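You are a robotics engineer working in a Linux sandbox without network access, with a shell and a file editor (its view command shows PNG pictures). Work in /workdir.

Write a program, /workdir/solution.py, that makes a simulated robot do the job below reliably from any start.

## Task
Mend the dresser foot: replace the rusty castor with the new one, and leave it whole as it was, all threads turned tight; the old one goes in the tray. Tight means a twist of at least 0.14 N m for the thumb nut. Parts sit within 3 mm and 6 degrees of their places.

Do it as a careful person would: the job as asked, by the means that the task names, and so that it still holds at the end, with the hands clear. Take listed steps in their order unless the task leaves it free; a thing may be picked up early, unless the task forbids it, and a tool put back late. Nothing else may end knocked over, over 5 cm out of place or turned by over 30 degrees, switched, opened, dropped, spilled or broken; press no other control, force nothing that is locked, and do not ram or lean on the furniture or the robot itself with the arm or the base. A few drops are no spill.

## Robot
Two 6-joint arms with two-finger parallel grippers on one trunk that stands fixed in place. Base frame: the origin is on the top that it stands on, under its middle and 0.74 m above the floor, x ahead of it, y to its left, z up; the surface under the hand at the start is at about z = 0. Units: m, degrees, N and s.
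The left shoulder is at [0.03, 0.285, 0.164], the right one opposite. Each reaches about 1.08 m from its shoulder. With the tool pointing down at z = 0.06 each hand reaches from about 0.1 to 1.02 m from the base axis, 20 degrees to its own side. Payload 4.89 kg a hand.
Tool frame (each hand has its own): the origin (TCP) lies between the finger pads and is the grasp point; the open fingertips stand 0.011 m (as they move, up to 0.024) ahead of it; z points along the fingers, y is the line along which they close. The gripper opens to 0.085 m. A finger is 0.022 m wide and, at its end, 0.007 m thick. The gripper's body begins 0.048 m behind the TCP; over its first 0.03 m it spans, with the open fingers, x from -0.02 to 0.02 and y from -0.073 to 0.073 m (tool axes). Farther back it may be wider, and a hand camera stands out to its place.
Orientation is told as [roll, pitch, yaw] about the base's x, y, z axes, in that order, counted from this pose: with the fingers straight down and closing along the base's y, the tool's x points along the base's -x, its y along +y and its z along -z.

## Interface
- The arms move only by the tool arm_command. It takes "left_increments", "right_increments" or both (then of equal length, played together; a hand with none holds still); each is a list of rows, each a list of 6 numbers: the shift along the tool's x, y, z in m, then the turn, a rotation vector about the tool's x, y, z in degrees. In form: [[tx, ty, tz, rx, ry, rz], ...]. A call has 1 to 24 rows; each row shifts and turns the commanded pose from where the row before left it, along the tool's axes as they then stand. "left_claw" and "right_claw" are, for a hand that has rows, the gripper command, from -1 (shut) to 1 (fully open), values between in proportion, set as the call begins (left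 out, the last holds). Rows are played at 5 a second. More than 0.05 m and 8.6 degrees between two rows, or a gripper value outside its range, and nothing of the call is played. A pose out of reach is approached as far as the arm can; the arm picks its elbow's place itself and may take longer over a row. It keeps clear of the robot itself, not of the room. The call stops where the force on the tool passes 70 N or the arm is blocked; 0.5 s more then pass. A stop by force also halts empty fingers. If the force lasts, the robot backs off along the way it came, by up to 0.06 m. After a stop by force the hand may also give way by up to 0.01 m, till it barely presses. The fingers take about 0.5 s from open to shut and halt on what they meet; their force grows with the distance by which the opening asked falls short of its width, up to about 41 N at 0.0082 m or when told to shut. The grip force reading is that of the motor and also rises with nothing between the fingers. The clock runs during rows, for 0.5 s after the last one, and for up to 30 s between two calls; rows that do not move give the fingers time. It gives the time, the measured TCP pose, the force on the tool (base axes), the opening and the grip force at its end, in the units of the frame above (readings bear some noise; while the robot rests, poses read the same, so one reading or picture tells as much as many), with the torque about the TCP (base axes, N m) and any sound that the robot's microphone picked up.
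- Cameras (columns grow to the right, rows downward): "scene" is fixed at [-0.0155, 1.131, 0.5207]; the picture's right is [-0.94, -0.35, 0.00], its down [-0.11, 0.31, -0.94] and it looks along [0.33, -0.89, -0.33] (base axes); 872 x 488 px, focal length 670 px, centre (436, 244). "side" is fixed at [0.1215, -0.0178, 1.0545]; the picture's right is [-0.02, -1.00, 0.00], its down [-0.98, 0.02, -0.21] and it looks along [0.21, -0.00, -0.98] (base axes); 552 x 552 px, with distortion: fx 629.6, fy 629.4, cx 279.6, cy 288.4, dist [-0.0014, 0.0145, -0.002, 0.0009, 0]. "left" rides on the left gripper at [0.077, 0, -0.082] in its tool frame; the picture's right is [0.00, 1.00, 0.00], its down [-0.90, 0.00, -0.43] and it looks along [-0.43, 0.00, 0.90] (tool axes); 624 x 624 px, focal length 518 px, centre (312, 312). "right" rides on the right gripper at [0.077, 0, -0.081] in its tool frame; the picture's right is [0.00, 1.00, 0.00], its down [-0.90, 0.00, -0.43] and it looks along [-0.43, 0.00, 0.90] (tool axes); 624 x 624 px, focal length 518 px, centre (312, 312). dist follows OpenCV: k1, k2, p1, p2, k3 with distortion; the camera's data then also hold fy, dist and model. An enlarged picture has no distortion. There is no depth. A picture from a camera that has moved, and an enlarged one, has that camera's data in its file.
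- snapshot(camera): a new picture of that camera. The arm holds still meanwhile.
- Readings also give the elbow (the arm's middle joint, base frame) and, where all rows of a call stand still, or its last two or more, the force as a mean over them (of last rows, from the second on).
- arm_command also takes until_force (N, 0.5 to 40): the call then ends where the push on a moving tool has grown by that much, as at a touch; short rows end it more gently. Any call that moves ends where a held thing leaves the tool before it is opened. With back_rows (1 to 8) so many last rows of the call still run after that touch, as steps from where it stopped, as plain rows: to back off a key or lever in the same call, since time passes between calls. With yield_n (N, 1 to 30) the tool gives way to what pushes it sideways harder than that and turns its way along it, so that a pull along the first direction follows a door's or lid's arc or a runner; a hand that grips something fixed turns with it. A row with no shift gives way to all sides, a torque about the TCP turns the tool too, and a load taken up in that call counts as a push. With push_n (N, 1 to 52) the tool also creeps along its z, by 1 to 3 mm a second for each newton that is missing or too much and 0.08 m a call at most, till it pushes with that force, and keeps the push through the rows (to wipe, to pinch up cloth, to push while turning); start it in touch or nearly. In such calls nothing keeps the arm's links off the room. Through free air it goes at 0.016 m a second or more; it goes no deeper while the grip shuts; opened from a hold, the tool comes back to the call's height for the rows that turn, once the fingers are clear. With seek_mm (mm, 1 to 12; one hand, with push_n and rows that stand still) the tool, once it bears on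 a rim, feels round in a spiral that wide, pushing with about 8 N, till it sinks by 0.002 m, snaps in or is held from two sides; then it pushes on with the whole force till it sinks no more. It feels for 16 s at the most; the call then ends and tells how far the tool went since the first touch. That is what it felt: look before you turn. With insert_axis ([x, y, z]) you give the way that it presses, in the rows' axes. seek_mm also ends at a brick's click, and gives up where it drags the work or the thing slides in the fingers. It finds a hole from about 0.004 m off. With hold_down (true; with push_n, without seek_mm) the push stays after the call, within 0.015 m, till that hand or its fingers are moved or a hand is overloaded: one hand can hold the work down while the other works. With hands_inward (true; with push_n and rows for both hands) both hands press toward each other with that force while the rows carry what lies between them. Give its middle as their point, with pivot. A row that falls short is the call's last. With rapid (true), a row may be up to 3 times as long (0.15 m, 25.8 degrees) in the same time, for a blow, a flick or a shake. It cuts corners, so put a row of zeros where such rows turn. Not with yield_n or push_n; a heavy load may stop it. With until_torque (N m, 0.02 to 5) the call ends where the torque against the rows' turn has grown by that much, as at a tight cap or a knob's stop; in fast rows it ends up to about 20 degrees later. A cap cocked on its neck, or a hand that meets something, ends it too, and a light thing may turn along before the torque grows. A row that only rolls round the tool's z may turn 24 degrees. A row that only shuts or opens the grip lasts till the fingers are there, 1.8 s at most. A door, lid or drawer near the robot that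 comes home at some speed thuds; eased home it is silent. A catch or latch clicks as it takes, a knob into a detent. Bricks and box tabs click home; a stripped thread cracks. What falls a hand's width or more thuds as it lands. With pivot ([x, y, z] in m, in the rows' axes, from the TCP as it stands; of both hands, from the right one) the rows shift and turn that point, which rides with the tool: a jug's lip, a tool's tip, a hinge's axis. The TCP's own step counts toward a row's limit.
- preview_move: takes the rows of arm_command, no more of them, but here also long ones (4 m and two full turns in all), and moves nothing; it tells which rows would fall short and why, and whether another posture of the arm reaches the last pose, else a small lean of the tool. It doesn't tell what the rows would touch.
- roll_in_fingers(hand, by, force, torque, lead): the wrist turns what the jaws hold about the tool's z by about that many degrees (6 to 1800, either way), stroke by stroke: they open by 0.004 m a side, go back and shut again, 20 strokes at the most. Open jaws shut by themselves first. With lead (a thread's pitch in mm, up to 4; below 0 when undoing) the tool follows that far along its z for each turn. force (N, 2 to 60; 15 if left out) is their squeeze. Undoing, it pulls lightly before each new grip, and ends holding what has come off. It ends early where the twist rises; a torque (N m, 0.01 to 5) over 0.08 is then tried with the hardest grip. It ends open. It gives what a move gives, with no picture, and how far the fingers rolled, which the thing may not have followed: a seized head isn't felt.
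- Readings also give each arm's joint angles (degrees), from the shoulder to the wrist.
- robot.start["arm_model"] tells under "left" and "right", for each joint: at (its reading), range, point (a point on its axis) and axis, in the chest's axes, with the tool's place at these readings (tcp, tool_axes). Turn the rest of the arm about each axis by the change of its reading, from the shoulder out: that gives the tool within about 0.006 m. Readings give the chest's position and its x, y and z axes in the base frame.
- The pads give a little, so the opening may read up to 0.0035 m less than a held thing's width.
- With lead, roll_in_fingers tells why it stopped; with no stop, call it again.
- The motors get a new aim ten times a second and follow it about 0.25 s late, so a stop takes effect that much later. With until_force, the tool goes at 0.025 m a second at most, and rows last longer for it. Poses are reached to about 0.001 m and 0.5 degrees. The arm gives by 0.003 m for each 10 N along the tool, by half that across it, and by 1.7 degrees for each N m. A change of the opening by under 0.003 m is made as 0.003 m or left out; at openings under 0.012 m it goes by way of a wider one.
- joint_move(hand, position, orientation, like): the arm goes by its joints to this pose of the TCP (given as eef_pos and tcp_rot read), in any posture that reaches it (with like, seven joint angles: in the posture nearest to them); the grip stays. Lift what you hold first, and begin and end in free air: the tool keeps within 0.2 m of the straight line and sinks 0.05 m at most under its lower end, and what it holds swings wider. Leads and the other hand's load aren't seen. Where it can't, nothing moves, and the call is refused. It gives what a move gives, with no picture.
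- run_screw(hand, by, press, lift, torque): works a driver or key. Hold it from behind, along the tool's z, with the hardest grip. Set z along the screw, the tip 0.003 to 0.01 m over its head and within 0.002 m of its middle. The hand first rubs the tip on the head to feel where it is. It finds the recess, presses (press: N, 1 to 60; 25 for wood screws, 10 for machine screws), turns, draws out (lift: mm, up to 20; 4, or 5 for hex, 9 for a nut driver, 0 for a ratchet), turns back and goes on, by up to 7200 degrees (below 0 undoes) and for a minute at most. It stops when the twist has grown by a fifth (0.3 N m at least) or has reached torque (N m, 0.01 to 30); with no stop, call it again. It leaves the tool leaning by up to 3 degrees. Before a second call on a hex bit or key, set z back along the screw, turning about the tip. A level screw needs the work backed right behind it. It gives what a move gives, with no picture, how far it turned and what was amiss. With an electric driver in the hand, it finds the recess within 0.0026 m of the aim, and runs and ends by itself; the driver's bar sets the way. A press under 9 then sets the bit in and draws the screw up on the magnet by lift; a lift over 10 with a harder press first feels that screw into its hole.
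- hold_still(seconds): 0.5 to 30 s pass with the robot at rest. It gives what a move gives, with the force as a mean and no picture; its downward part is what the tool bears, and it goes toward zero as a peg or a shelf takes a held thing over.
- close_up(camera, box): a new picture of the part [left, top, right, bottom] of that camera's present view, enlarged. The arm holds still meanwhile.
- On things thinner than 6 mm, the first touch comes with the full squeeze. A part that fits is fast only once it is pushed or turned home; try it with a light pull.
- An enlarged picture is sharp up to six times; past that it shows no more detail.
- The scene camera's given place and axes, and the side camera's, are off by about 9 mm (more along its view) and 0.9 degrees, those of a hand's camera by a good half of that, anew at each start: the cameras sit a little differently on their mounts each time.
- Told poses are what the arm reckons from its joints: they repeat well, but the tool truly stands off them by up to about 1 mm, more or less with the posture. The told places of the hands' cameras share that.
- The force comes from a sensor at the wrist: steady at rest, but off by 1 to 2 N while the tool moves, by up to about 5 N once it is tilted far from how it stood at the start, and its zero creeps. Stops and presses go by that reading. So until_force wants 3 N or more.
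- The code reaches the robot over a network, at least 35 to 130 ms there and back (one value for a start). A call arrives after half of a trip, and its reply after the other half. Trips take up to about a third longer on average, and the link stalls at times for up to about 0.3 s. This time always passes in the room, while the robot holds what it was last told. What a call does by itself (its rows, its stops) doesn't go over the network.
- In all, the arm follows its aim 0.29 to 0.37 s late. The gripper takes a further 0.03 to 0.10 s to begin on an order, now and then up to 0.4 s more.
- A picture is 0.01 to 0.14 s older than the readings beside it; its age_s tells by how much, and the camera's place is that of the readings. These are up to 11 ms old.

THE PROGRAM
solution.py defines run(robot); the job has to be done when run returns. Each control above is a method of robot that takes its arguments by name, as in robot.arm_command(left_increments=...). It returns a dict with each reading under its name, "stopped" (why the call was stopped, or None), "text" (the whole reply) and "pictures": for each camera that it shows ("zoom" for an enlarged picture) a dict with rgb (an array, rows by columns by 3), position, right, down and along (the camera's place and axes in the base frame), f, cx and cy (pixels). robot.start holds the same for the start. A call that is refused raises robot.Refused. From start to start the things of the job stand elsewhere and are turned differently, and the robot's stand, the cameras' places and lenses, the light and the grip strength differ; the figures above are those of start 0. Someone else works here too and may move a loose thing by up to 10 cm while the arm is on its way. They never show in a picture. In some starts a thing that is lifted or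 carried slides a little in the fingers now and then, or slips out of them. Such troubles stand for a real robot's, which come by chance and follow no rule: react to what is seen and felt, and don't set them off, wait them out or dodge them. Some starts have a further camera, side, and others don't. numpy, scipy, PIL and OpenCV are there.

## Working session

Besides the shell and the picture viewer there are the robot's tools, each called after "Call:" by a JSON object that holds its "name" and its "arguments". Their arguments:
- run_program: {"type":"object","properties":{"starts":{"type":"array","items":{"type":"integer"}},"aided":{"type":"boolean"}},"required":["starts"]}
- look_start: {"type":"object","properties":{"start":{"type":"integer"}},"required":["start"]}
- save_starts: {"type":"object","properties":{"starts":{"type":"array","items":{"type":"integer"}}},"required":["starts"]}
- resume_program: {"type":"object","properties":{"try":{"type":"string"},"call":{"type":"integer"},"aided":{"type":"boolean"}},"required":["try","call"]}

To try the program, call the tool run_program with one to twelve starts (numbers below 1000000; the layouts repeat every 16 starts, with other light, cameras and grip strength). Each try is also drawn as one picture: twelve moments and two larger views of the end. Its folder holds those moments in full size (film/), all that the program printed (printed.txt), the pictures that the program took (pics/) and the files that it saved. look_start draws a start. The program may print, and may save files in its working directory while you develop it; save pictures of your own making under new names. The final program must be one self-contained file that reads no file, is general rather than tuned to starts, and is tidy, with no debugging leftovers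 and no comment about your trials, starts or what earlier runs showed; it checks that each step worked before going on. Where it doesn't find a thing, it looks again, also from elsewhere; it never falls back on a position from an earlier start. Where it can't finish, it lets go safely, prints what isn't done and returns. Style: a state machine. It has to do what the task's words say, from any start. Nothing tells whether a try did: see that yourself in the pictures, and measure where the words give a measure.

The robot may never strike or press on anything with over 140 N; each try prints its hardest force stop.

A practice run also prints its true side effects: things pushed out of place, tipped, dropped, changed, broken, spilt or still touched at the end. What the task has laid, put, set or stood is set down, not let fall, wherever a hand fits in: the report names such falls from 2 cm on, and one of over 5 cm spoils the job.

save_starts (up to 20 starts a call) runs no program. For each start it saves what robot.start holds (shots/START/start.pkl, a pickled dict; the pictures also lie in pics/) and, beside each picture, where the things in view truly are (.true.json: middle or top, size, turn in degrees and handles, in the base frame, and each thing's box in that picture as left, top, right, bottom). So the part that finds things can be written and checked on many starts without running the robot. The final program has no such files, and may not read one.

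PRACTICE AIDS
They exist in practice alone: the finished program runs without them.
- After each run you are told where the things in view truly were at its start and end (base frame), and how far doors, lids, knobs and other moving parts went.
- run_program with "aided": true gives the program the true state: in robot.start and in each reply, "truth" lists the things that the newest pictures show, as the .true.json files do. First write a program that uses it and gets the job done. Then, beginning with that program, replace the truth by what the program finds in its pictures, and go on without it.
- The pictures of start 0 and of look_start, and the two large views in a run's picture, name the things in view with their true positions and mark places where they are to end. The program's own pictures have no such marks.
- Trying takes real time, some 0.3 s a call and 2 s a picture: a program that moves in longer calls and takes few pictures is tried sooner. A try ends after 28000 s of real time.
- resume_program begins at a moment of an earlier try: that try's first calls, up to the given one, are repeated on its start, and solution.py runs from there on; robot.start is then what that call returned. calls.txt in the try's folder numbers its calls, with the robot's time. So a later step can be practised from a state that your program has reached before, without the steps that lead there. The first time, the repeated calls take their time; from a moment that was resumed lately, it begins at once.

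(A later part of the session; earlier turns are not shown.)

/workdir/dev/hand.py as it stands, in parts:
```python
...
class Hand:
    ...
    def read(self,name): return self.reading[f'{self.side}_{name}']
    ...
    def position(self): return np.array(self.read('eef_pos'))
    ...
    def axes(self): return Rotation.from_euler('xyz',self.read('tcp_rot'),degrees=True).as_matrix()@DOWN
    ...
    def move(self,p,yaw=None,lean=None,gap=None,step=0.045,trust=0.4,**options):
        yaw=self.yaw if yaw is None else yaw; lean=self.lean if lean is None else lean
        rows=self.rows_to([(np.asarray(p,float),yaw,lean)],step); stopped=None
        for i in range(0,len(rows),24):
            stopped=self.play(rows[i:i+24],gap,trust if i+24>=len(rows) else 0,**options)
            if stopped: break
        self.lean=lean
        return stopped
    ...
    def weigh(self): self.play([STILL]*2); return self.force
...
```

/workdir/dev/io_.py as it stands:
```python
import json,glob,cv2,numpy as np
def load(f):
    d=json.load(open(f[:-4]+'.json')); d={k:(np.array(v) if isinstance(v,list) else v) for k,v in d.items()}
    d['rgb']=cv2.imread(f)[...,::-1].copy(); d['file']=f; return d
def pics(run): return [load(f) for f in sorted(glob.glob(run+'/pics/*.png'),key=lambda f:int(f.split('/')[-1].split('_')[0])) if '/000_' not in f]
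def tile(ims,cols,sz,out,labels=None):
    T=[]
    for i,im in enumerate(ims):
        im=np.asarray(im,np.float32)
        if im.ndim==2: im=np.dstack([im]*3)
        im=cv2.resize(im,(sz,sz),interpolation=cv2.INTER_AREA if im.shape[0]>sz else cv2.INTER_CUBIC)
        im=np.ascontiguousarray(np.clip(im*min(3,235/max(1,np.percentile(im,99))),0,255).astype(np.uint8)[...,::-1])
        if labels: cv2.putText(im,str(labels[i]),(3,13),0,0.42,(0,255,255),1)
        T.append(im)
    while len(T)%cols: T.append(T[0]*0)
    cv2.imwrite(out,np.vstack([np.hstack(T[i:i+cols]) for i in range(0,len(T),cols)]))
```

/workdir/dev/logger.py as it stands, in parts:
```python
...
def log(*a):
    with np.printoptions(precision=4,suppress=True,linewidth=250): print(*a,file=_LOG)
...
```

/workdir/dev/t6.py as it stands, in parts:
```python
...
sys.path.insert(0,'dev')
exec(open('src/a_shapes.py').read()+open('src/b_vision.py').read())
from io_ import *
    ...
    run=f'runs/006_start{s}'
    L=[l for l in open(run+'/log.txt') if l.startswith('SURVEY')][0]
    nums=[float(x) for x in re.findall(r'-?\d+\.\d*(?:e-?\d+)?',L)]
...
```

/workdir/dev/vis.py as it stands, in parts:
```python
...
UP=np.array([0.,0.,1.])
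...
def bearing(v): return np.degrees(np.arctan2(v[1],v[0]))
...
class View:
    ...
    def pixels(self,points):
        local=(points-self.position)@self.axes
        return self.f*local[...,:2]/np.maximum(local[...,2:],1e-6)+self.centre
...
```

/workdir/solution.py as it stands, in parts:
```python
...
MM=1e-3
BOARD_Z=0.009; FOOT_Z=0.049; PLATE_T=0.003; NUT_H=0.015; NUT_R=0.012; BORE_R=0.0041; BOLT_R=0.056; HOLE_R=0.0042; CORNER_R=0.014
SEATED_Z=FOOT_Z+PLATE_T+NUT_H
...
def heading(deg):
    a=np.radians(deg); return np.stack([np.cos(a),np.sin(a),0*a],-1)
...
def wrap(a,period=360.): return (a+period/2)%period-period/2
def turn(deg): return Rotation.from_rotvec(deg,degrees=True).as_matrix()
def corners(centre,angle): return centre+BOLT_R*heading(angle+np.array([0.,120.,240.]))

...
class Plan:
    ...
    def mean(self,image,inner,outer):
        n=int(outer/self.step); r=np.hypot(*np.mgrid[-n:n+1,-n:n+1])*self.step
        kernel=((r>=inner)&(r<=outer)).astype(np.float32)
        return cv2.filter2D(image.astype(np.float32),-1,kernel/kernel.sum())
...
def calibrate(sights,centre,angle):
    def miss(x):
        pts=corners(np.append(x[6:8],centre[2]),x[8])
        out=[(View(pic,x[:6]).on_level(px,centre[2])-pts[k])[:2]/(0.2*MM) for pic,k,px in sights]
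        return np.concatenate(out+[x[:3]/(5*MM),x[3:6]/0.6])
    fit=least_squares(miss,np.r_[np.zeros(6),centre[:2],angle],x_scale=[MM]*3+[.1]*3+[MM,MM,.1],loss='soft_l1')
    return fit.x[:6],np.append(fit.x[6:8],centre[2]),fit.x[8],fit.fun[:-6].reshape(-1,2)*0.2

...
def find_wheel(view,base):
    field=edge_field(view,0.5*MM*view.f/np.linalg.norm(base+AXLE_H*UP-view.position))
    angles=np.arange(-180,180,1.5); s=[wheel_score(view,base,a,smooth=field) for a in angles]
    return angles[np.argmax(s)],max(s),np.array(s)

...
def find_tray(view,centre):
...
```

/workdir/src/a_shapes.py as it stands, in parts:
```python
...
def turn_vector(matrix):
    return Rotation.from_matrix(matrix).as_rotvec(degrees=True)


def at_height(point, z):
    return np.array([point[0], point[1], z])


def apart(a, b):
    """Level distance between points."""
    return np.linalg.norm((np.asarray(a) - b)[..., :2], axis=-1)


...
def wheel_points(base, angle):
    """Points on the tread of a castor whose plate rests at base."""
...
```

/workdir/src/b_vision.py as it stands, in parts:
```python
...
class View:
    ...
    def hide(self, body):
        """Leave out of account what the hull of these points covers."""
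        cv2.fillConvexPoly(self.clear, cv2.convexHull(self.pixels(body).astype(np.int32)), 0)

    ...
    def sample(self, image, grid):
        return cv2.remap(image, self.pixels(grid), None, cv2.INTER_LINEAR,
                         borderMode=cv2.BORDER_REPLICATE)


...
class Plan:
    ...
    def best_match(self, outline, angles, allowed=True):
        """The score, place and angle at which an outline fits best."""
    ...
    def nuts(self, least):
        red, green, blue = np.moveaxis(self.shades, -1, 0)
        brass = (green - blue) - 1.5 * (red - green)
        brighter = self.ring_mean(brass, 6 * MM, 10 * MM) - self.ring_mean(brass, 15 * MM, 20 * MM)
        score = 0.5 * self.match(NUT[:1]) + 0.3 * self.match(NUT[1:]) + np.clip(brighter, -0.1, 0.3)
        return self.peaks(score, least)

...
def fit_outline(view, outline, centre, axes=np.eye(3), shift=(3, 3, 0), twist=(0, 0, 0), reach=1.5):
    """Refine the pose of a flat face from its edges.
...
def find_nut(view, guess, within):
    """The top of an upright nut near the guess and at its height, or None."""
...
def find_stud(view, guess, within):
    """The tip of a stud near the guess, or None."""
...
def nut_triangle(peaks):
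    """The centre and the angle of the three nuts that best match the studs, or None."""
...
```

View /workdir/pics/a.png

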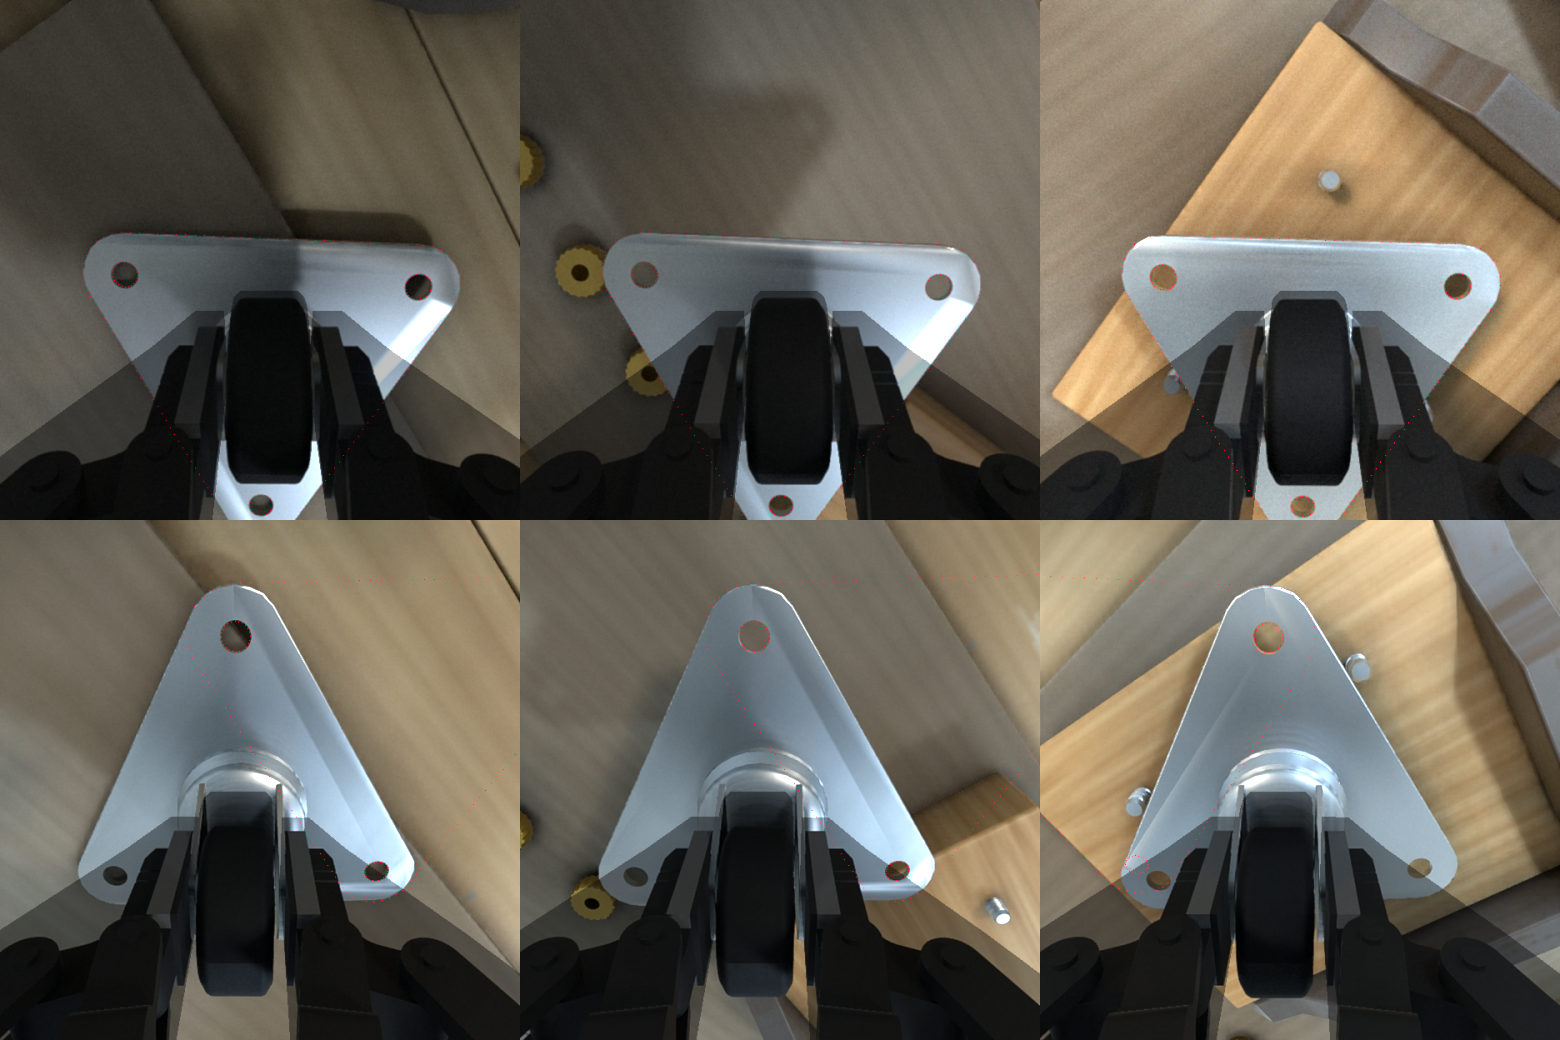

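```bash
cd /workdir && cat > dev/e4.py <<'E'
def run(robot):
    h=Hand(robot,'left')
    pic=robot.start['pictures']['scene']; v=View(pic); p=np.array([0.38,0.42,0.20])
    h.move([*h.aim[:2],0.36]); h.move([0.38,0.42,0.3])
    b=bearing(v.position-p); lean=np.degrees(np.arctan2((v.position-p)[2],np.linalg.norm((v.position-p)[:2])))
    u=v.pixels(p+0.03*UP); box=[int(u[0]-80),int(u[1]-80),int(u[0]+80),int(u[1]+80)]
    for yaw,le,gap in ((b-180,lean,0.032),(b-180,lean,0.05),(b-90,0,0.032)):
        h.move(p,yaw,le,gap); h.weigh(); robot.close_up(camera='scene',box=box); log('POSE',h.position.tolist(),h.axes.tolist(),h.gap)
E
cat dev/vis.py dev/hand.py dev/e4.py dev/logger.py > solution.py
```

```text
(no output)
```

Call:
{"name": "run_program", "arguments": {"starts": [0], "aided": true}}

```text
start 0: the program ran to its end; ended at 13 s after 11 calls; force stops 0; side effects: none; picture: runs/011_start0/film.png
truly, at the start (base frame, m): dresser foot middle [0.359, 0.004, 0.04], turned -68.0 degrees; new castor middle [0.213, -0.276, 0.014], turned -32.0 degrees; thumb nut middle [0.392, 0.008, 0.06], turned -68.0 degrees; thumb nut middle [0.296, 0.022, 0.06], turned -68.0 degrees; thumb nut middle [0.332, -0.068, 0.06], turned -68.0 degrees; rusty castor middle [0.353, -0.008, 0.054], turned -68.0 degrees; scrap tray top [0.274, 0.241, 0.013], turned -88.0 degrees; dresser foot leaflet middle [0.652, -0.135, 0.133], turned -87.0 degrees; rusty castor wheel middle [0.331, -0.017, 0.09], turned to -0.0 degrees (shut 0.0, open 360.0); rusty castor fork middle [0.339, -0.013, 0.067], turned to 0.0 degrees (shut 0.0, open 360.0); new castor wheel middle [0.2, -0.296, 0.05], turned to 0.0 degrees (shut 0.0, open 360.0); new castor fork middle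 [0.205, -0.288, 0.027], turned to -0.0 degrees (shut 0.0, open 360.0); castor work board middle [0.337, -0.002, 0.005], turned -88.0 degrees; tray middle [0.274, 0.241, 0.023], turned -88.0 degrees
truly, at the end (base frame, m): dresser foot middle [0.359, 0.004, 0.04], turned -68.0 degrees; new castor middle [0.213, -0.276, 0.014], turned -32.0 degrees; thumb nut middle [0.392, 0.008, 0.06], turned -68.0 degrees; thumb nut middle [0.296, 0.022, 0.06], turned -68.0 degrees; thumb nut middle [0.332, -0.068, 0.06], turned -68.0 degrees; rusty castor middle [0.353, -0.008, 0.054], turned -68.0 degrees; scrap tray top [0.274, 0.241, 0.013], turned -88.0 degrees; tray middle [0.274, 0.241, 0.023], turned -88.0 degrees; dresser foot leaflet middle [0.652, -0.135, 0.133], turned -87.0 degrees; rusty castor wheel middle [0.331, -0.017, 0.09], turned to -0.0 degrees (shut 0.0, open 360.0); new castor wheel middle [0.2, -0.296, 0.05], turned to 0.0 degrees (shut 0.0, open 360.0); rusty castor fork middle [0.339, -0.013, 0.067], turned to 0.0 degrees (shut 0.0, open 360.0); new castor fork middle [0.205, -0.288, 0.027], turned to -0.0 degrees (shut 0.0, open 360.0)
truly, parts that move: rusty castor wheel turns from 0 (shut) to 360 (open) degrees: -0 at the start, -0 to -0 on the way, -0 at the end; rusty castor fork turns from 0 (shut) to 360 (open) degrees: 0 at the start, 0 to 0 on the way, 0 at the end; new castor wheel turns from 0 (shut) to 360 (open) degrees: 0 at the start, 0 to 0 on the way, 0 at the end; new castor fork turns from 0 (shut) to 360 (open) degrees: -0 at the start, -0 to -0 on the way, -0 at the end
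```

```bash
cd /workdir && cat > dev/t7.py <<'E'
import sys,ast
sys.path.insert(0,'dev')
exec(open('src/a_shapes.py').read()+open('src/b_vision.py').read())
from io_ import *
run='runs/011_start0'
L=[l[5:].replace('] [','],[').replace(']] ',']],') for l in open(run+'/log.txt') if l.startswith('POSE')]
ims=[]
for i,(l,p) in enumerate(zip(L,pics(run))):
    pos,axes,gap=ast.literal_eval(l); pos=np.array(pos); axes=np.array(axes)
    v=View(p,np.zeros(6))
    z,y=np.meshgrid(np.arange(-.09,.04,.00025),np.arange(-.065,.065,.00025),indexing='ij')
    pts=pos+z[...,None]*axes[:,2]+y[...,None]*axes[:,1 if i<2 else 0]
    im=v.sample(p['rgb'].astype(np.float32),pts); im=255*(im/255)**0.6
    im[0::40,::3]=(255,0,0); im[::3,20::40]=(255,0,0); im[360]=(0,255,0); im[:,260]=(0,255,0)
    ims.append(im)
tile(ims,3,520,'pics/a.png')
E
python3 dev/t7.py
```

```text
(no output)
```

View /workdir/pics/a.png

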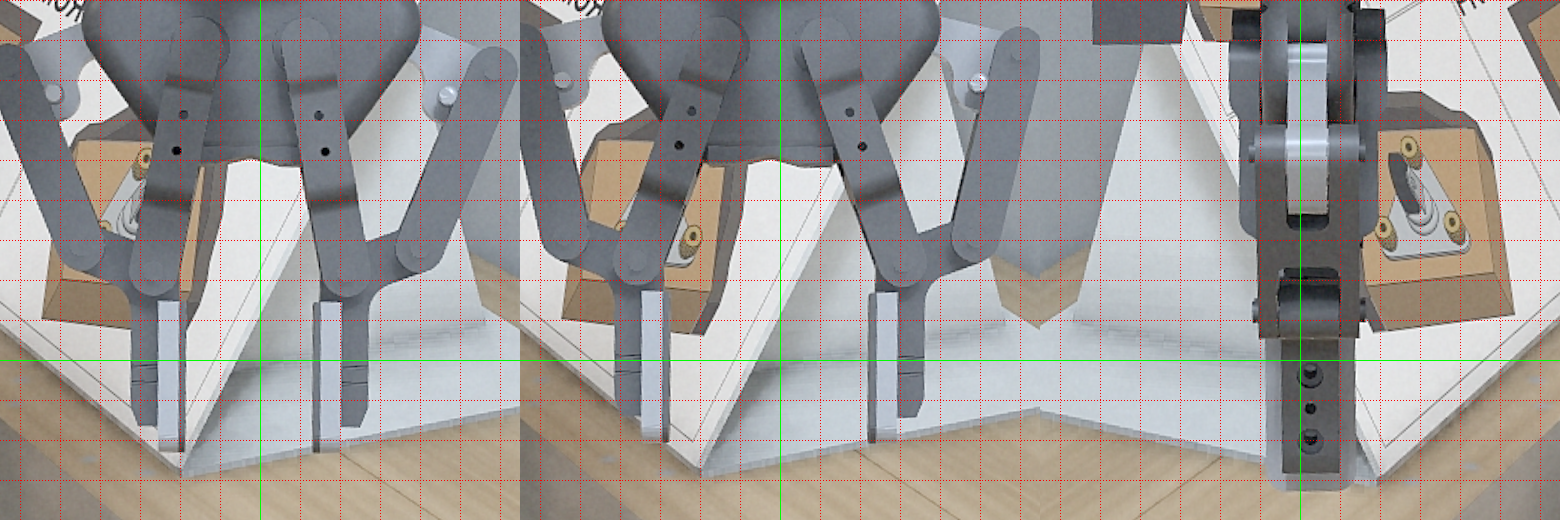

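```bash
cd /workdir && cat > src/c_hand.py <<'E'

# -------------------------------------------------------------------- hand

DOWN = np.diag([-1., 1., -1.])          # the tool's axes with the fingers straight down
STILL = [0.] * 6
FULLY_OPEN = 0.085
CAMERA_AT, CAMERA_ALONG = np.array([0.077, 0., -0.082]), np.array([-0.432, 0., 0.902])
LOOK_LEAN = 25.6                        # at this lean the camera looks straight down
YAWS = np.arange(-186., 107., 2.)       # what the left wrist reaches all over the board

# A finger and its linkage in mm: back from the tip, out from the pad, and half the width.
FINGER_HULL = np.array([[0, 7, 11], [6, 14, 11], [50, 32, 14.5], [97, 50, 15]]) * MM
FINGER_PIECES = np.array([[[0, 7, 11], [40, 7, 11]], [[6, 14, 7], [42, 14, 7]],
                          [[42, 28, 14], [100, 52, 20]]]) * MM


class Trouble(Exception):
    """A step did not work."""


def attitude(yaw, lean=0.):
    """Tool axes that lean about the closing line, the camera being on the side opposite yaw."""
    return turn(yaw * UP) @ turn([0., lean, 0.]) @ DOWN


def tip_reach(gap):
    """How far the fingertips stand ahead of the tool point."""
    return np.sqrt(0.0575 ** 2 - (gap / 2 - 0.0057) ** 2) - 0.0329


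def room(obstacles, place, axes, gap):
    """The least distance from the fingers and the camera to any of the obstacle points."""
    x, y, z = ((obstacles - place) @ axes).T
    back = tip_reach(gap) - z
    out, half = (np.interp(back, FINGER_HULL[:, 0], FINGER_HULL[:, k]) for k in (1, 2))
    fingers = np.max([abs(y) - gap / 2 - out, abs(x) - half, -back], 0)
    camera = np.max([abs(x - 0.06) - 0.045, abs(y) - 0.03, z + 0.06], 0)
    return min(fingers.min(), camera.min())


class Hand:
    """One arm. It keeps track of the commanded pose, since all rows are relative to that."""

    def __init__(self, robot, side):
        self.robot, self.side, self.reading = robot, side, robot.start
        self.aim, self.aim_axes = self.place, self.axes
        self.lean, self.yaw = self.read('tcp_rot')[1:]
        self.mount = np.zeros(6)

    def read(self, name):
        return self.reading[f'{self.side}_{name}']

    @property
    def place(self):
        return np.array(self.read('eef_pos'))

    @property
    def axes(self):
        return Rotation.from_euler('xyz', self.read('tcp_rot'), degrees=True).as_matrix() @ DOWN

    @property
    def gap(self):
        return self.read('finger_gap')

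    @property
    def upthrust(self):
        """The upward force on the tool; a load or a pull makes it less."""
        return self.reading.get(f'{self.side}_mean force', self.read('ft_force'))[2]

    @property
    def twist(self):
        """The torque against a clockwise turn."""
        return self.read('torque')[2]

    def increments(self, rows):
        return {f'{self.side}_increments': np.array(rows, float).tolist()}

    def play(self, rows, gap=None, trust=0., **options):
        """Play rows and tell whether they were stopped.

        trust (0 to 1) is how much of the pose's error the following moves make up for.
        """
        if gap is not None:
            options[f'{self.side}_claw'] = 2 * gap / FULLY_OPEN - 1
        self.reading = self.robot.arm_command(**self.increments(rows), **options)
        for row in rows:
            self.aim = self.aim + self.aim_axes @ row[:3]
            self.aim_axes = self.aim_axes @ turn(row[3:])
        stopped = self.reading['stopped'] is not None
        if stopped or np.linalg.norm(self.place - self.aim) > 6 * MM:
            trust = 1.
        self.aim = self.aim + trust * (self.place - self.aim)
        self.aim_axes = self.aim_axes @ turn(trust * turn_vector(self.aim_axes.T @ self.axes))
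        joints = self.read('joint angles')
        rough = (joints[-1] - joints[0]) * (1 if self.side == 'left' else -1)
        self.yaw = rough + wrap(bearing(self.aim_axes[:, 1]) - 90 - rough)
        self.lean = turn_vector(turn(-self.yaw * UP) @ self.aim_axes @ DOWN)[1]
        return stopped

    def rows_through(self, stops, step=0.045, swing=8.):
        """The rows that lead in straight lines through stops of (place, yaw, lean)."""
        rows, axes = [], self.aim_axes
        for (a, *angles_a), (b, *angles_b) in itertools.pairwise(
                [(self.aim, self.yaw, self.lean), *stops]):
            change = np.subtract(angles_b, angles_a)
            count = int(max(np.linalg.norm(b - a) / step, np.linalg.norm(change) / swing)) + 1
            for done in np.arange(1, count + 1) / count:
                following = attitude(*(angles_a + done * change))
                rows.append([*((b - a) @ axes / count), *turn_vector(axes.T @ following)])
                axes = following
        return rows

    def reaches(self, stops):
        preview = self.robot.preview_move(**self.increments(self.rows_through(stops, 0.1, 40.)))
        return 'fall short' not in preview['text']

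    def move(self, place, yaw=None, lean=None, gap=None, step=0.045, trust=0.4):
        stop = (np.asarray(place), self.yaw if yaw is None else yaw, self.lean if lean is None else lean)
        rows = self.rows_through([stop], step)
        for first in range(0, len(rows), 24):
            if self.play(rows[first:first + 24], gap, trust * (first + 24 >= len(rows))):
                raise Trouble(self.reading['stopped'])
        if np.linalg.norm(self.place - place) > 6 * MM:
            raise Trouble('a place is out of reach')

    def settle(self, place, yaw=None, lean=None):
        """Move, and make up for what the joints fall short by."""
        for _ in range(3):
            self.move(place, yaw, lean, trust=0.8)
            if apart(self.place, place) < 0.3 * MM:
                break

    def touch_down(self, z, force=4., step=0.005):
        """Sink straight to this height; tell whether a touch ended that."""
        rows = self.rows_through([(at_height(self.aim, z), self.yaw, self.lean)], step)
        return self.play(rows, until_force=force)

    def rise(self, z, gap=None):
        if self.aim[2] < z - MM:
            self.move(at_height(self.aim, z), gap=gap)

    def grip(self, gap):
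        self.play([STILL] * 3, gap)

    def roll(self, angle, pitch=0., most=23.9):
        """Rows that roll counter-clockwise by angle and follow a thread of this pitch."""
        count = int(abs(angle) / most) + 1
        return [[0., 0., -pitch * angle / 360 / count, 0., 0., -angle / count]] * count

    def see(self):
        """A view with the fingers left out of account."""
        picture = self.robot.snapshot(camera=self.side)['pictures'][self.side]
        fingers = [np.array([[x * half, side * (self.gap / 2 + y * out), tip_reach(self.gap) - back]
                             for back, out, half in piece for x in (-1, 1) for y in (0, 1)])
                   for piece in FINGER_PIECES for side in (-1, 1)]
        return View(picture, self.mount, [self.place + body @ self.axes.T for body in fingers])

    def look(self, target, distance, yaw=0., lean=LOOK_LEAN):
        place = target - attitude(yaw, lean) @ (CAMERA_AT + distance * CAMERA_ALONG)
        self.move(place, yaw, lean, FULLY_OPEN)
        return self.see()

E
cat > src/d_job.py <<'E'

# --------------------------------------------------------------------- job

TRAVEL_Z = 0.155                        # here the fingertips pass over everything on the board
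CARRY_Z = 0.080                         # a carried plate passes over the foot at this height
NUT_HOLD = 0.014                        # from a held nut's top up to the tool point
HOVER = 0.026                           # from there up to where the hand looks at the nut
SHUT, STROKE_GAP, APPROACH_GAP, CASTOR_GAP = 0.012, 0.032, 0.036, 0.050
RESTS = np.array([[0.068, -0.050, 0.], [0.030, 0.058, 0.], [0.020, -0.063, 0.]])


class Job:
    def __init__(self, robot):
        self.robot = robot
        self.hand = Hand(robot, 'left')
        self.centre = np.array([0.35, 0., WOOD_Z])
        self.angle = 0.
        self.wheel = None
        self.lying = {}

    def on_foot(self, points):
        return self.centre + points @ turn(self.angle * UP).T

    def stud(self, k, z):
        return at_height(corners(self.centre, self.angle)[k], z)

    def obstacles(self, but=None):
        line = np.linspace(0, 1, 60)[:, None]
        corner = np.array([WOOD_AHEAD, WOOD_SIDE, RIM_Z - WOOD_Z])
        points = [self.on_foot(corner - line * [0, 2 * WOOD_SIDE, 0]),
                  self.on_foot(corner - line * [WOOD_AHEAD + WOOD_BEHIND, 0, 0])]
        if self.wheel is not None:
            points.append(wheel_points(self.centre, self.wheel))
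        for top in [*self.lying.values(), *corners(at_height(self.centre, SEATED_Z), self.angle)]:
            if min(apart(top, place) for place in but) > 10 * MM:
                points.append(top + NUT[0][0])
        return np.vstack(points)

    def sector(self, top):
        obstacles = self.obstacles([top])
        free = [room(obstacles, top + NUT_HOLD * UP, attitude(yaw), STROKE_GAP) > 2 * MM for yaw in YAWS]
        runs = [[yaw for yaw, _ in run] for ok, run in itertools.groupby(zip(YAWS, free), lambda p: p[1]) if ok]
        best = max(runs, key=lambda run: min(run[-1] - run[0], 119) - 0.01 * abs(np.mean(run) + 20))
        sweep = min(best[-1] - best[0], 119)
        log('SECTOR', [(r[0], r[-1]) for r in runs])  # dev
        return np.mean(best) - sweep / 2, sweep

    def carry_yaw(self, a, b):
        obstacles = self.obstacles([a, b])
        lifted = [at_height(a + t * (b - a), 0.084) for t in np.linspace(0, 1, 5)]

        def score(yaw):
            axes = attitude(yaw)
            least = min(room(obstacles, top + NUT_HOLD * UP, axes, APPROACH_GAP) for top in [a, b, *lifted])
            return min(least, 12 * MM) - 1e-5 * abs(yaw - self.hand.yaw)
        yaw = max(YAWS, key=score)
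        log('CARRY YAW', yaw, score(yaw))  # dev
        return yaw

    def hover(self, top, yaw):
        hand = self.hand
        hand.rise(TRAVEL_Z)
        hand.move(at_height(top, TRAVEL_Z), yaw, 0., APPROACH_GAP)
        hand.move(top + (NUT_HOLD + HOVER) * UP)
        seen = find_nut(hand.see(), top, 12 * MM)
        log('HOVER', top, seen)  # dev
        if seen is None:
            raise Trouble('no nut')
        return seen

    def survey(self):
        hand = self.hand
        hand.rise(0.36)
        hand.move([0.45, 0.25, 0.36])
        right = Hand(self.robot, 'right')
        right.rise(0.40)
        for place in ([0.48, -0.22, 0.58], [0.35, -0.08, 0.62], [0.12, -0.05, 0.66]):
            right.move(place)
        view = hand.look(at_height(self.centre, BOARD_Z), 0.42)
        centre, angle = nut_triangle(Plan(view, at_height(self.centre, SEATED_Z), 0.22, MM).nuts(0.5))
        sights = []
        for distance, yaw, lean in ((0.28, 0, LOOK_LEAN), (0.21, 90, 0), (0.19, 10, 0), (0.21, -70, 0), (0.19, -150, 0)):
            view = hand.look(centre, distance, yaw, lean)
            for k, guess in enumerate(corners(centre, angle)):
                top = find_nut(view, guess, 0.022)
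                if top is not None:
                    sights.append((view.picture, k, view.pixels(top)))
        hand.mount, self.centre, self.angle, miss = calibrate(sights, centre, angle)
        self.wheel, quality = find_wheel(View(sights[0][0], hand.mount), self.centre)
        self.home_wheel = self.wheel - self.angle
        log('SURVEY', hand.mount, self.centre, self.angle, miss, len(sights), self.wheel, quality)  # dev

    def unscrew(self, k):
        hand = self.hand
        top = self.stud(k, SEATED_Z)
        low, sweep = self.sector(top)
        seen = self.hover(top, low)
        if k == 0:
            for yaw in (low + 180 * (1 if low < -80 else -1), low + 90, low):
                hand.move(at_height(seen, TRAVEL_Z)); hand.move(hand.aim, yaw); hand.move(seen + (NUT_HOLD + HOVER) * UP)
                log('YAWTEST', yaw, find_nut(hand.see(), top, 12 * MM))
        hand.settle(seen + (NUT_HOLD + 0.013) * UP)
        hand.touch_down(seen[2] + NUT_HOLD, 5.)
        log('GRIPVIEW', find_nut(hand.see(), top, 12 * MM))
        hand.grip(SHUT)
        for _ in range(6):
            hand.play(hand.roll(4, PITCH, 1.5) + [STILL] * 2)
        hand.play([STILL] + hand.roll(-24), STROKE_GAP)
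        turned = 24
        while turned < 9 * 360:
            turned += sweep
            test = turned > 5.3 * 360
            pull = [[0, 0, -2 * MM, 0, 0, 0], STILL, STILL] * test
            free = hand.upthrust
            hand.play([STILL] + hand.roll(sweep, PITCH) + pull, SHUT)
            if test:
                log('PULL', turned / 360, hand.upthrust - free)
                if hand.upthrust - free > -2.:
                    return
            hand.play([STILL] + hand.roll(-sweep) + [[0, 0, 2 * MM, 0, 0, 0]] * test, STROKE_GAP, 0.2)
        raise Trouble('stuck')

    def lay_nut(self, k):
        hand = self.hand
        hand.see()
        rest = at_height(self.on_foot(RESTS[k]), WOOD_Z + NUT_H)
        yaw = self.carry_yaw(self.stud(k, STARTED_Z), rest)
        hand.move(self.stud(k, 0.084 + NUT_HOLD))
        hand.move(hand.aim, yaw)
        hand.move(at_height(rest, 0.084 + NUT_HOLD), step=0.02)
        hand.see()
        hand.touch_down(rest[2] + NUT_HOLD - 5 * MM)
        hand.grip(APPROACH_GAP)
        hand.move(rest + (NUT_HOLD + HOVER) * UP)
        self.lying[k] = find_nut(hand.see(), rest, 12 * MM)
        log('LAID', rest, self.lying[k])

    def look_at_foot(self):
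        hand = self.hand
        hand.rise(TRAVEL_Z)
        view = hand.look(self.centre, 0.28)
        score, centre, angle = Plan(view, self.centre, 0.2, 1.5 * MM).best_match(WOOD, self.angle + np.arange(-30, 31, 1.5))
        centre2, axes, quality = fit_outline(view, WOOD, centre, turn(angle * UP), twist=(0, 0, 2), reach=2.)
        log('FOOT', score, centre - self.centre, angle - self.angle, quality, centre2 - self.centre, bearing(axes[:, 0]) - self.angle)
        return view

    def take_castor(self, base, wheel, yaw, lean):
        hand = self.hand
        place = base + 0.006 * heading(wheel) + (AXLE_H + 0.002) * UP - 0.005 * attitude(yaw, lean)[:, 2]
        hand.rise(TRAVEL_Z)
        hand.move(at_height(place, max(TRAVEL_Z, place[2] + 0.06)), yaw, lean, CASTOR_GAP)
        hand.move(place + 0.045 * UP)
        hand.see()
        hand.touch_down(place[2], 5.)
        hand.grip(0.)
        hand.see()
        return place - base

    def old_to_tray(self):
        hand = self.hand
        hand.rise(TRAVEL_Z)
        tray, tray_angle = find_tray(hand.look(np.array([0.30, self.centre[1] + 0.24, BOARD_Z]), 0.42), np.array([0.3, self.centre[1] + 0.24, 0]))
        view = self.look_at_foot()
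        self.wheel, quality = find_wheel(view, self.centre)
        yaw = wrap(self.wheel + 180)
        for lean, last in [(lean, yaw + change) for lean in (0, 15, 25, 35) for change in (0, -30, -60)]:
            place = self.centre + 0.048 * UP
            if hand.reaches([(place + 0.06 * UP, yaw, lean), (place, yaw, lean), (at_height(tray, 0.13), last, lean), (at_height(tray, 0.05), last, lean)]):
                break
        log('OLD', tray, self.wheel, quality, yaw, lean, last)
        offset = self.take_castor(self.centre, self.wheel, yaw, lean)
        hand.touch_down(CARRY_Z + offset[2], 12.)
        hand.see()
        offset = turn((last - yaw) * UP) @ offset
        hand.move(at_height(tray, CARRY_Z) + offset, last, step=0.03)
        hand.see()
        hand.move(at_height(tray, TRAY_RIM_Z + 0.008) + offset)
        hand.touch_down(TRAY_FLOOR_Z + offset[2] - 8 * MM)
        hand.grip(CASTOR_GAP)
        hand.rise(TRAVEL_Z)
        hand.see()
        self.wheel = None

    def held_plate(self, view, base, angle, wheel):
        view.hide(wheel_points(base, wheel))
        plan = Plan(view, base + PLATE_T * UP, 0.09, 0.8 * MM)
        score, centre, angle = plan.best_match(PLATE, angle + np.arange(-12, 13, 1.5))
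        centre, axes, quality = fit_outline(view, PLATE, centre, turn(angle * UP), (3, 3, 3), (3, 3, 3))
        log('HELD', round(score, 2), round(quality, 2), (centre - self.hand.place) @ self.hand.axes * 1e3, turn_vector(axes @ turn(-self.hand.yaw * UP)), centre - base)
        return centre, axes

    def new_castor(self):
        hand = self.hand
        view = self.look_at_foot()
        log('STUDS', [find_stud(view, self.stud(k, STUD_Z), 6 * MM) - self.stud(k, STUD_Z) for k in range(3)])
        guess = np.array([0.26, self.centre[1] - 0.24, BOARD_Z + PLATE_T])
        view = hand.look(guess, 0.40, 45.)
        score, top, angle = Plan(view, guess, 0.24, 1.5 * MM).best_match(PLATE, np.arange(0, 120, 3.))
        view = hand.look(top, 0.28, 45.)
        score2, top, angle = Plan(view, top, 0.09, MM).best_match(PLATE, angle + np.arange(-6, 7, 1.5))
        top, axes, quality = fit_outline(view, PLATE, top, turn(angle * UP), (3, 3, 3), (0, 0, 3))
        base = top - PLATE_T * UP
        wheel, quality2 = find_wheel(view, base)
        angle = wheel + 180 + wrap(bearing(axes[:, 0]) - wheel - 180, 120)
        log('NEW', score, score2, quality, top, angle, wheel, quality2)
        place = base + 0.048 * UP
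        for lean, yaw in [(lean, yaw) for lean in (0, 15, -15) for yaw in sorted(wrap(wheel) + np.arange(-360, 361, 180), key=lambda y: abs(y + 40))[:2]]:
            if hand.reaches([(place + 0.1 * UP, yaw, lean), (place, yaw, lean)]):
                break
        last = wrap(self.angle + yaw - angle + 90) - 90
        log('GRASP', yaw, lean, last)
        offset = self.take_castor(base, wheel, yaw, lean)
        hand.move(base + offset + 0.015 * UP)
        self.held_plate(hand.see(), base + 0.015 * UP, angle, wheel)
        hand.move(at_height(base, CARRY_Z) + offset)
        offset = turn((last - yaw) * UP) @ offset
        wheel += last - yaw
        angle += last - yaw
        base = at_height(self.centre, CARRY_Z) + 0.035 * heading(last)
        hand.move(base + offset, last, step=0.03)
        view = hand.see()
        centre, axes = self.held_plate(view, base, angle, wheel)
        view.hide(centre + PLATE[0][0] @ axes.T)
        log('STUDS', [None if (s := find_stud(view, self.stud(k, STUD_Z), 6 * MM)) is None else s - self.stud(k, STUD_Z) for k in range(3)])
        tips = {k: s for k in range(3) if (s := find_stud(view, self.stud(k, STUD_Z), 6 * MM)) is not None}
        if len(tips) < 2:
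            hand.move(base + offset + 0.05 * heading(last + 90) - 0.0 * heading(last)); hand.see()
            hand.move(base + offset - 0.1 * heading(last)); hand.see()
            hand.move(base + offset); hand.see()
            self.centre = self.centre + np.mean([s - self.stud(k, STUD_Z) for k, s in tips.items()], 0)
        else:
            self.centre, self.angle = fit_corners(tips, self.centre, self.angle)
        for attempt in range(4):
            goal = at_height(self.centre, STUD_Z + PLATE_T + 4 * MM)
            change = wrap(self.angle - bearing(axes[:, 0]), 120)
            log('ALIGN', centre - goal, change)
            if apart(centre, goal) < 0.35 * MM and abs(change) < 0.3:
                break
            wheel += change
            hand.settle(goal + turn(change * UP) @ (hand.place - centre), hand.yaw + change)
            centre, axes = self.held_plate(hand.see(), goal - PLATE_T * UP, self.angle, wheel)
        seated = hand.place[2] - (centre[2] - WOOD_Z - PLATE_T)
        touched = hand.touch_down(seated - 4 * MM, 6., 0.002)
        hand.play([STILL] * 3)
        log('SEAT', touched, hand.place[2] - seated)
        hand.see()
        hand.grip(CASTOR_GAP)
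        view = self.look_at_foot()
        self.wheel, quality = find_wheel(view, self.centre)
        top, axes, q = fit_outline(view, PLATE, self.centre + PLATE_T * UP, turn(self.angle * UP), (3, 3, 3), (3, 3, 3))
        log('SEATED', self.wheel, quality, top - self.centre, turn_vector(axes @ turn(-self.angle * UP)), q)

    def screw_on(self, k):
        hand = self.hand
        tip = self.stud(k, STUD_Z)
        yaw = self.carry_yaw(self.lying[k], self.stud(k, STARTED_Z))
        top = self.hover(self.lying.pop(k), yaw)
        hand.settle(top + (NUT_HOLD + 0.013) * UP)
        hand.touch_down(top[2] + NUT_HOLD, 5.)
        hand.grip(SHUT)
        held = (find_nut(hand.see(), top, 5 * MM) - hand.place) @ hand.axes
        log('NUT HELD', held * 1e3, (top - hand.place) @ hand.axes * 1e3)
        hand.move(at_height(hand.aim, 0.084 + NUT_HOLD))
        hand.move(at_height(tip, 0.084 + NUT_HOLD) + 0.016 * heading(yaw), step=0.02)
        view = hand.see()
        now = hand.place + hand.axes @ held
        seen = find_stud(view, tip, 4 * MM)
        log('NUT NOW', find_nut(view, now, 5 * MM) - now, 'STUD', None if seen is None else seen - tip)
        tip = tip if seen is None else seen
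        hand.settle(tip + (NUT_H + 3 * MM) * UP - hand.axes @ held)
        hand.touch_down(STARTED_Z + held[2] - 4 * MM, 3.5, 0.0015)
        hand.play([STILL] * 3)
        log('TOUCH', hand.place[2] - held[2], hand.place + hand.axes @ held - tip)
        hand.see()
        low, sweep = self.sector(self.stud(k, SEATED_Z))
        hand.play(hand.roll(low + sweep - hand.yaw) + [STILL] * 2)
        turned = 0
        for stroke in range(45):
            slow = turned > 5 * 360
            test = stroke < 6
            push = [[0, 0, 0.8 * MM, 0, 0, 0]] * test
            start = hand.yaw
            stopped = hand.play([STILL] + push + hand.roll(-sweep, PITCH, 8 if slow else 23.9) + [STILL] * 2, SHUT, until_torque=0.1)
            turned += start - hand.yaw
            if test or stroke % 4 == 0 or stopped:
                c, _, q = fit_outline(hand.see(), NUT, hand.place - NUT_HOLD * UP, shift=(0, 0, 3), reach=2.5)
                log('IN', round(turned / 360, 2), 'top', c[2], q)
            if stopped:
                break
            if test:
                hand.play([[0, 0, -2.3 * MM, 0, 0, 0], STILL, STILL])
                log('PULL', hand.upthrust)
                hand.play([[0, 0, 1.5 * MM, 0, 0, 0]])
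            hand.play([STILL] + hand.roll(low + sweep - hand.yaw), STROKE_GAP, 0.2)
        hand.play([STILL] * 3)
        hand.play([STILL] + hand.roll(low + sweep - hand.yaw), STROKE_GAP, 0.2)
        hand.grip(SHUT)
        for _ in range(25):
            hand.play(hand.roll(-2.9, PITCH, 1.5) + [STILL])
            if abs(hand.twist) > (0.25, 0.35, 0.6)[k]:
                break
        hand.play([STILL] * 5)
        hand.grip(APPROACH_GAP)
        hand.see()


def fit_corners(points, centre, angle):
    """The centre and the angle of the bolt triangle from two or three numbered corners."""
    seen = np.array(list(points.values()))
    if angle is None:
        spokes = np.radians([bearing(point - centre) for point in seen])
        return centre, np.degrees(np.angle(np.exp(3j * spokes).sum())) / 3
    model = corners(0., angle)[list(points)]
    a, b = (p[:, 0] + 1j * p[:, 1] for p in (seen - seen.mean(0), model - model.mean(0)))
    angle += np.degrees(np.angle((a * b.conj()).sum()))
    return at_height((seen - corners(0., angle)[list(points)]).mean(0), centre[2]), angle


def run(robot):
    job = Job(robot)
    job.survey()
    for k in (1, 0, 2):
        job.unscrew(k)
        job.lay_nut(k)
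    job.old_to_tray()
    log('MARK NEW')
    job.new_castor()
    log('MARK NUTS')
    for k in (2, 0, 1):
        job.screw_on(k)
    job.look_at_foot()
E
cat > dev/build.sh <<'E'
#!/bin/bash
# dev build: logger appended.  'final' strips the dev lines.
cd /workdir
if [ "$1" = final ]; then cat src/*.py | grep -v '# dev$' > solution.py; else cat src/*.py dev/logger.py > solution.py; fi
python3 -c "import ast;ast.parse(open('solution.py').read())" && python3 -m pyflakes solution.py 2>/dev/null; wc -l solution.py
E
chmod +x dev/build.sh; dev/build.sh; python3 --version; python3 - <<'E'
import os
os.chdir('/tmp')
exec(open('/workdir/solution.py').read())
log=print
class R: 
    start={'left_eef_pos':[0,0,0],'left_tcp_rot':[0,0,0]}
j=Job(R()); j.wheel=180
for k in (1,0,2):
    print(j.sector(j.stud(k,SEATED_Z))); rest=at_height(j.on_foot(RESTS[k]),WOOD_Z+NUT_H); j.carry_yaw(j.stud(k,STARTED_Z),rest); j.lying[k]=rest
E
```

```text
864 solution.py
Python 3.13.15
SECTOR [(np.float64(-122.0), np.float64(-28.0)), (np.float64(58.0), np.float64(106.0))]
(np.float64(-122.0), np.float64(94.0))
CARRY YAW -80.0 0.0112
SECTOR [(np.float64(-186.0), np.float64(-122.0)), (np.float64(-58.0), np.float64(58.0))]
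(np.float64(-58.0), np.float64(116.0))
CARRY YAW 0.0 0.012
SECTOR [(np.float64(-152.0), np.float64(-58.0)), (np.float64(28.0), np.float64(106.0))]
(np.float64(-152.0), np.float64(94.0))
CARRY YAW 60.0 0.011398293723166539
```

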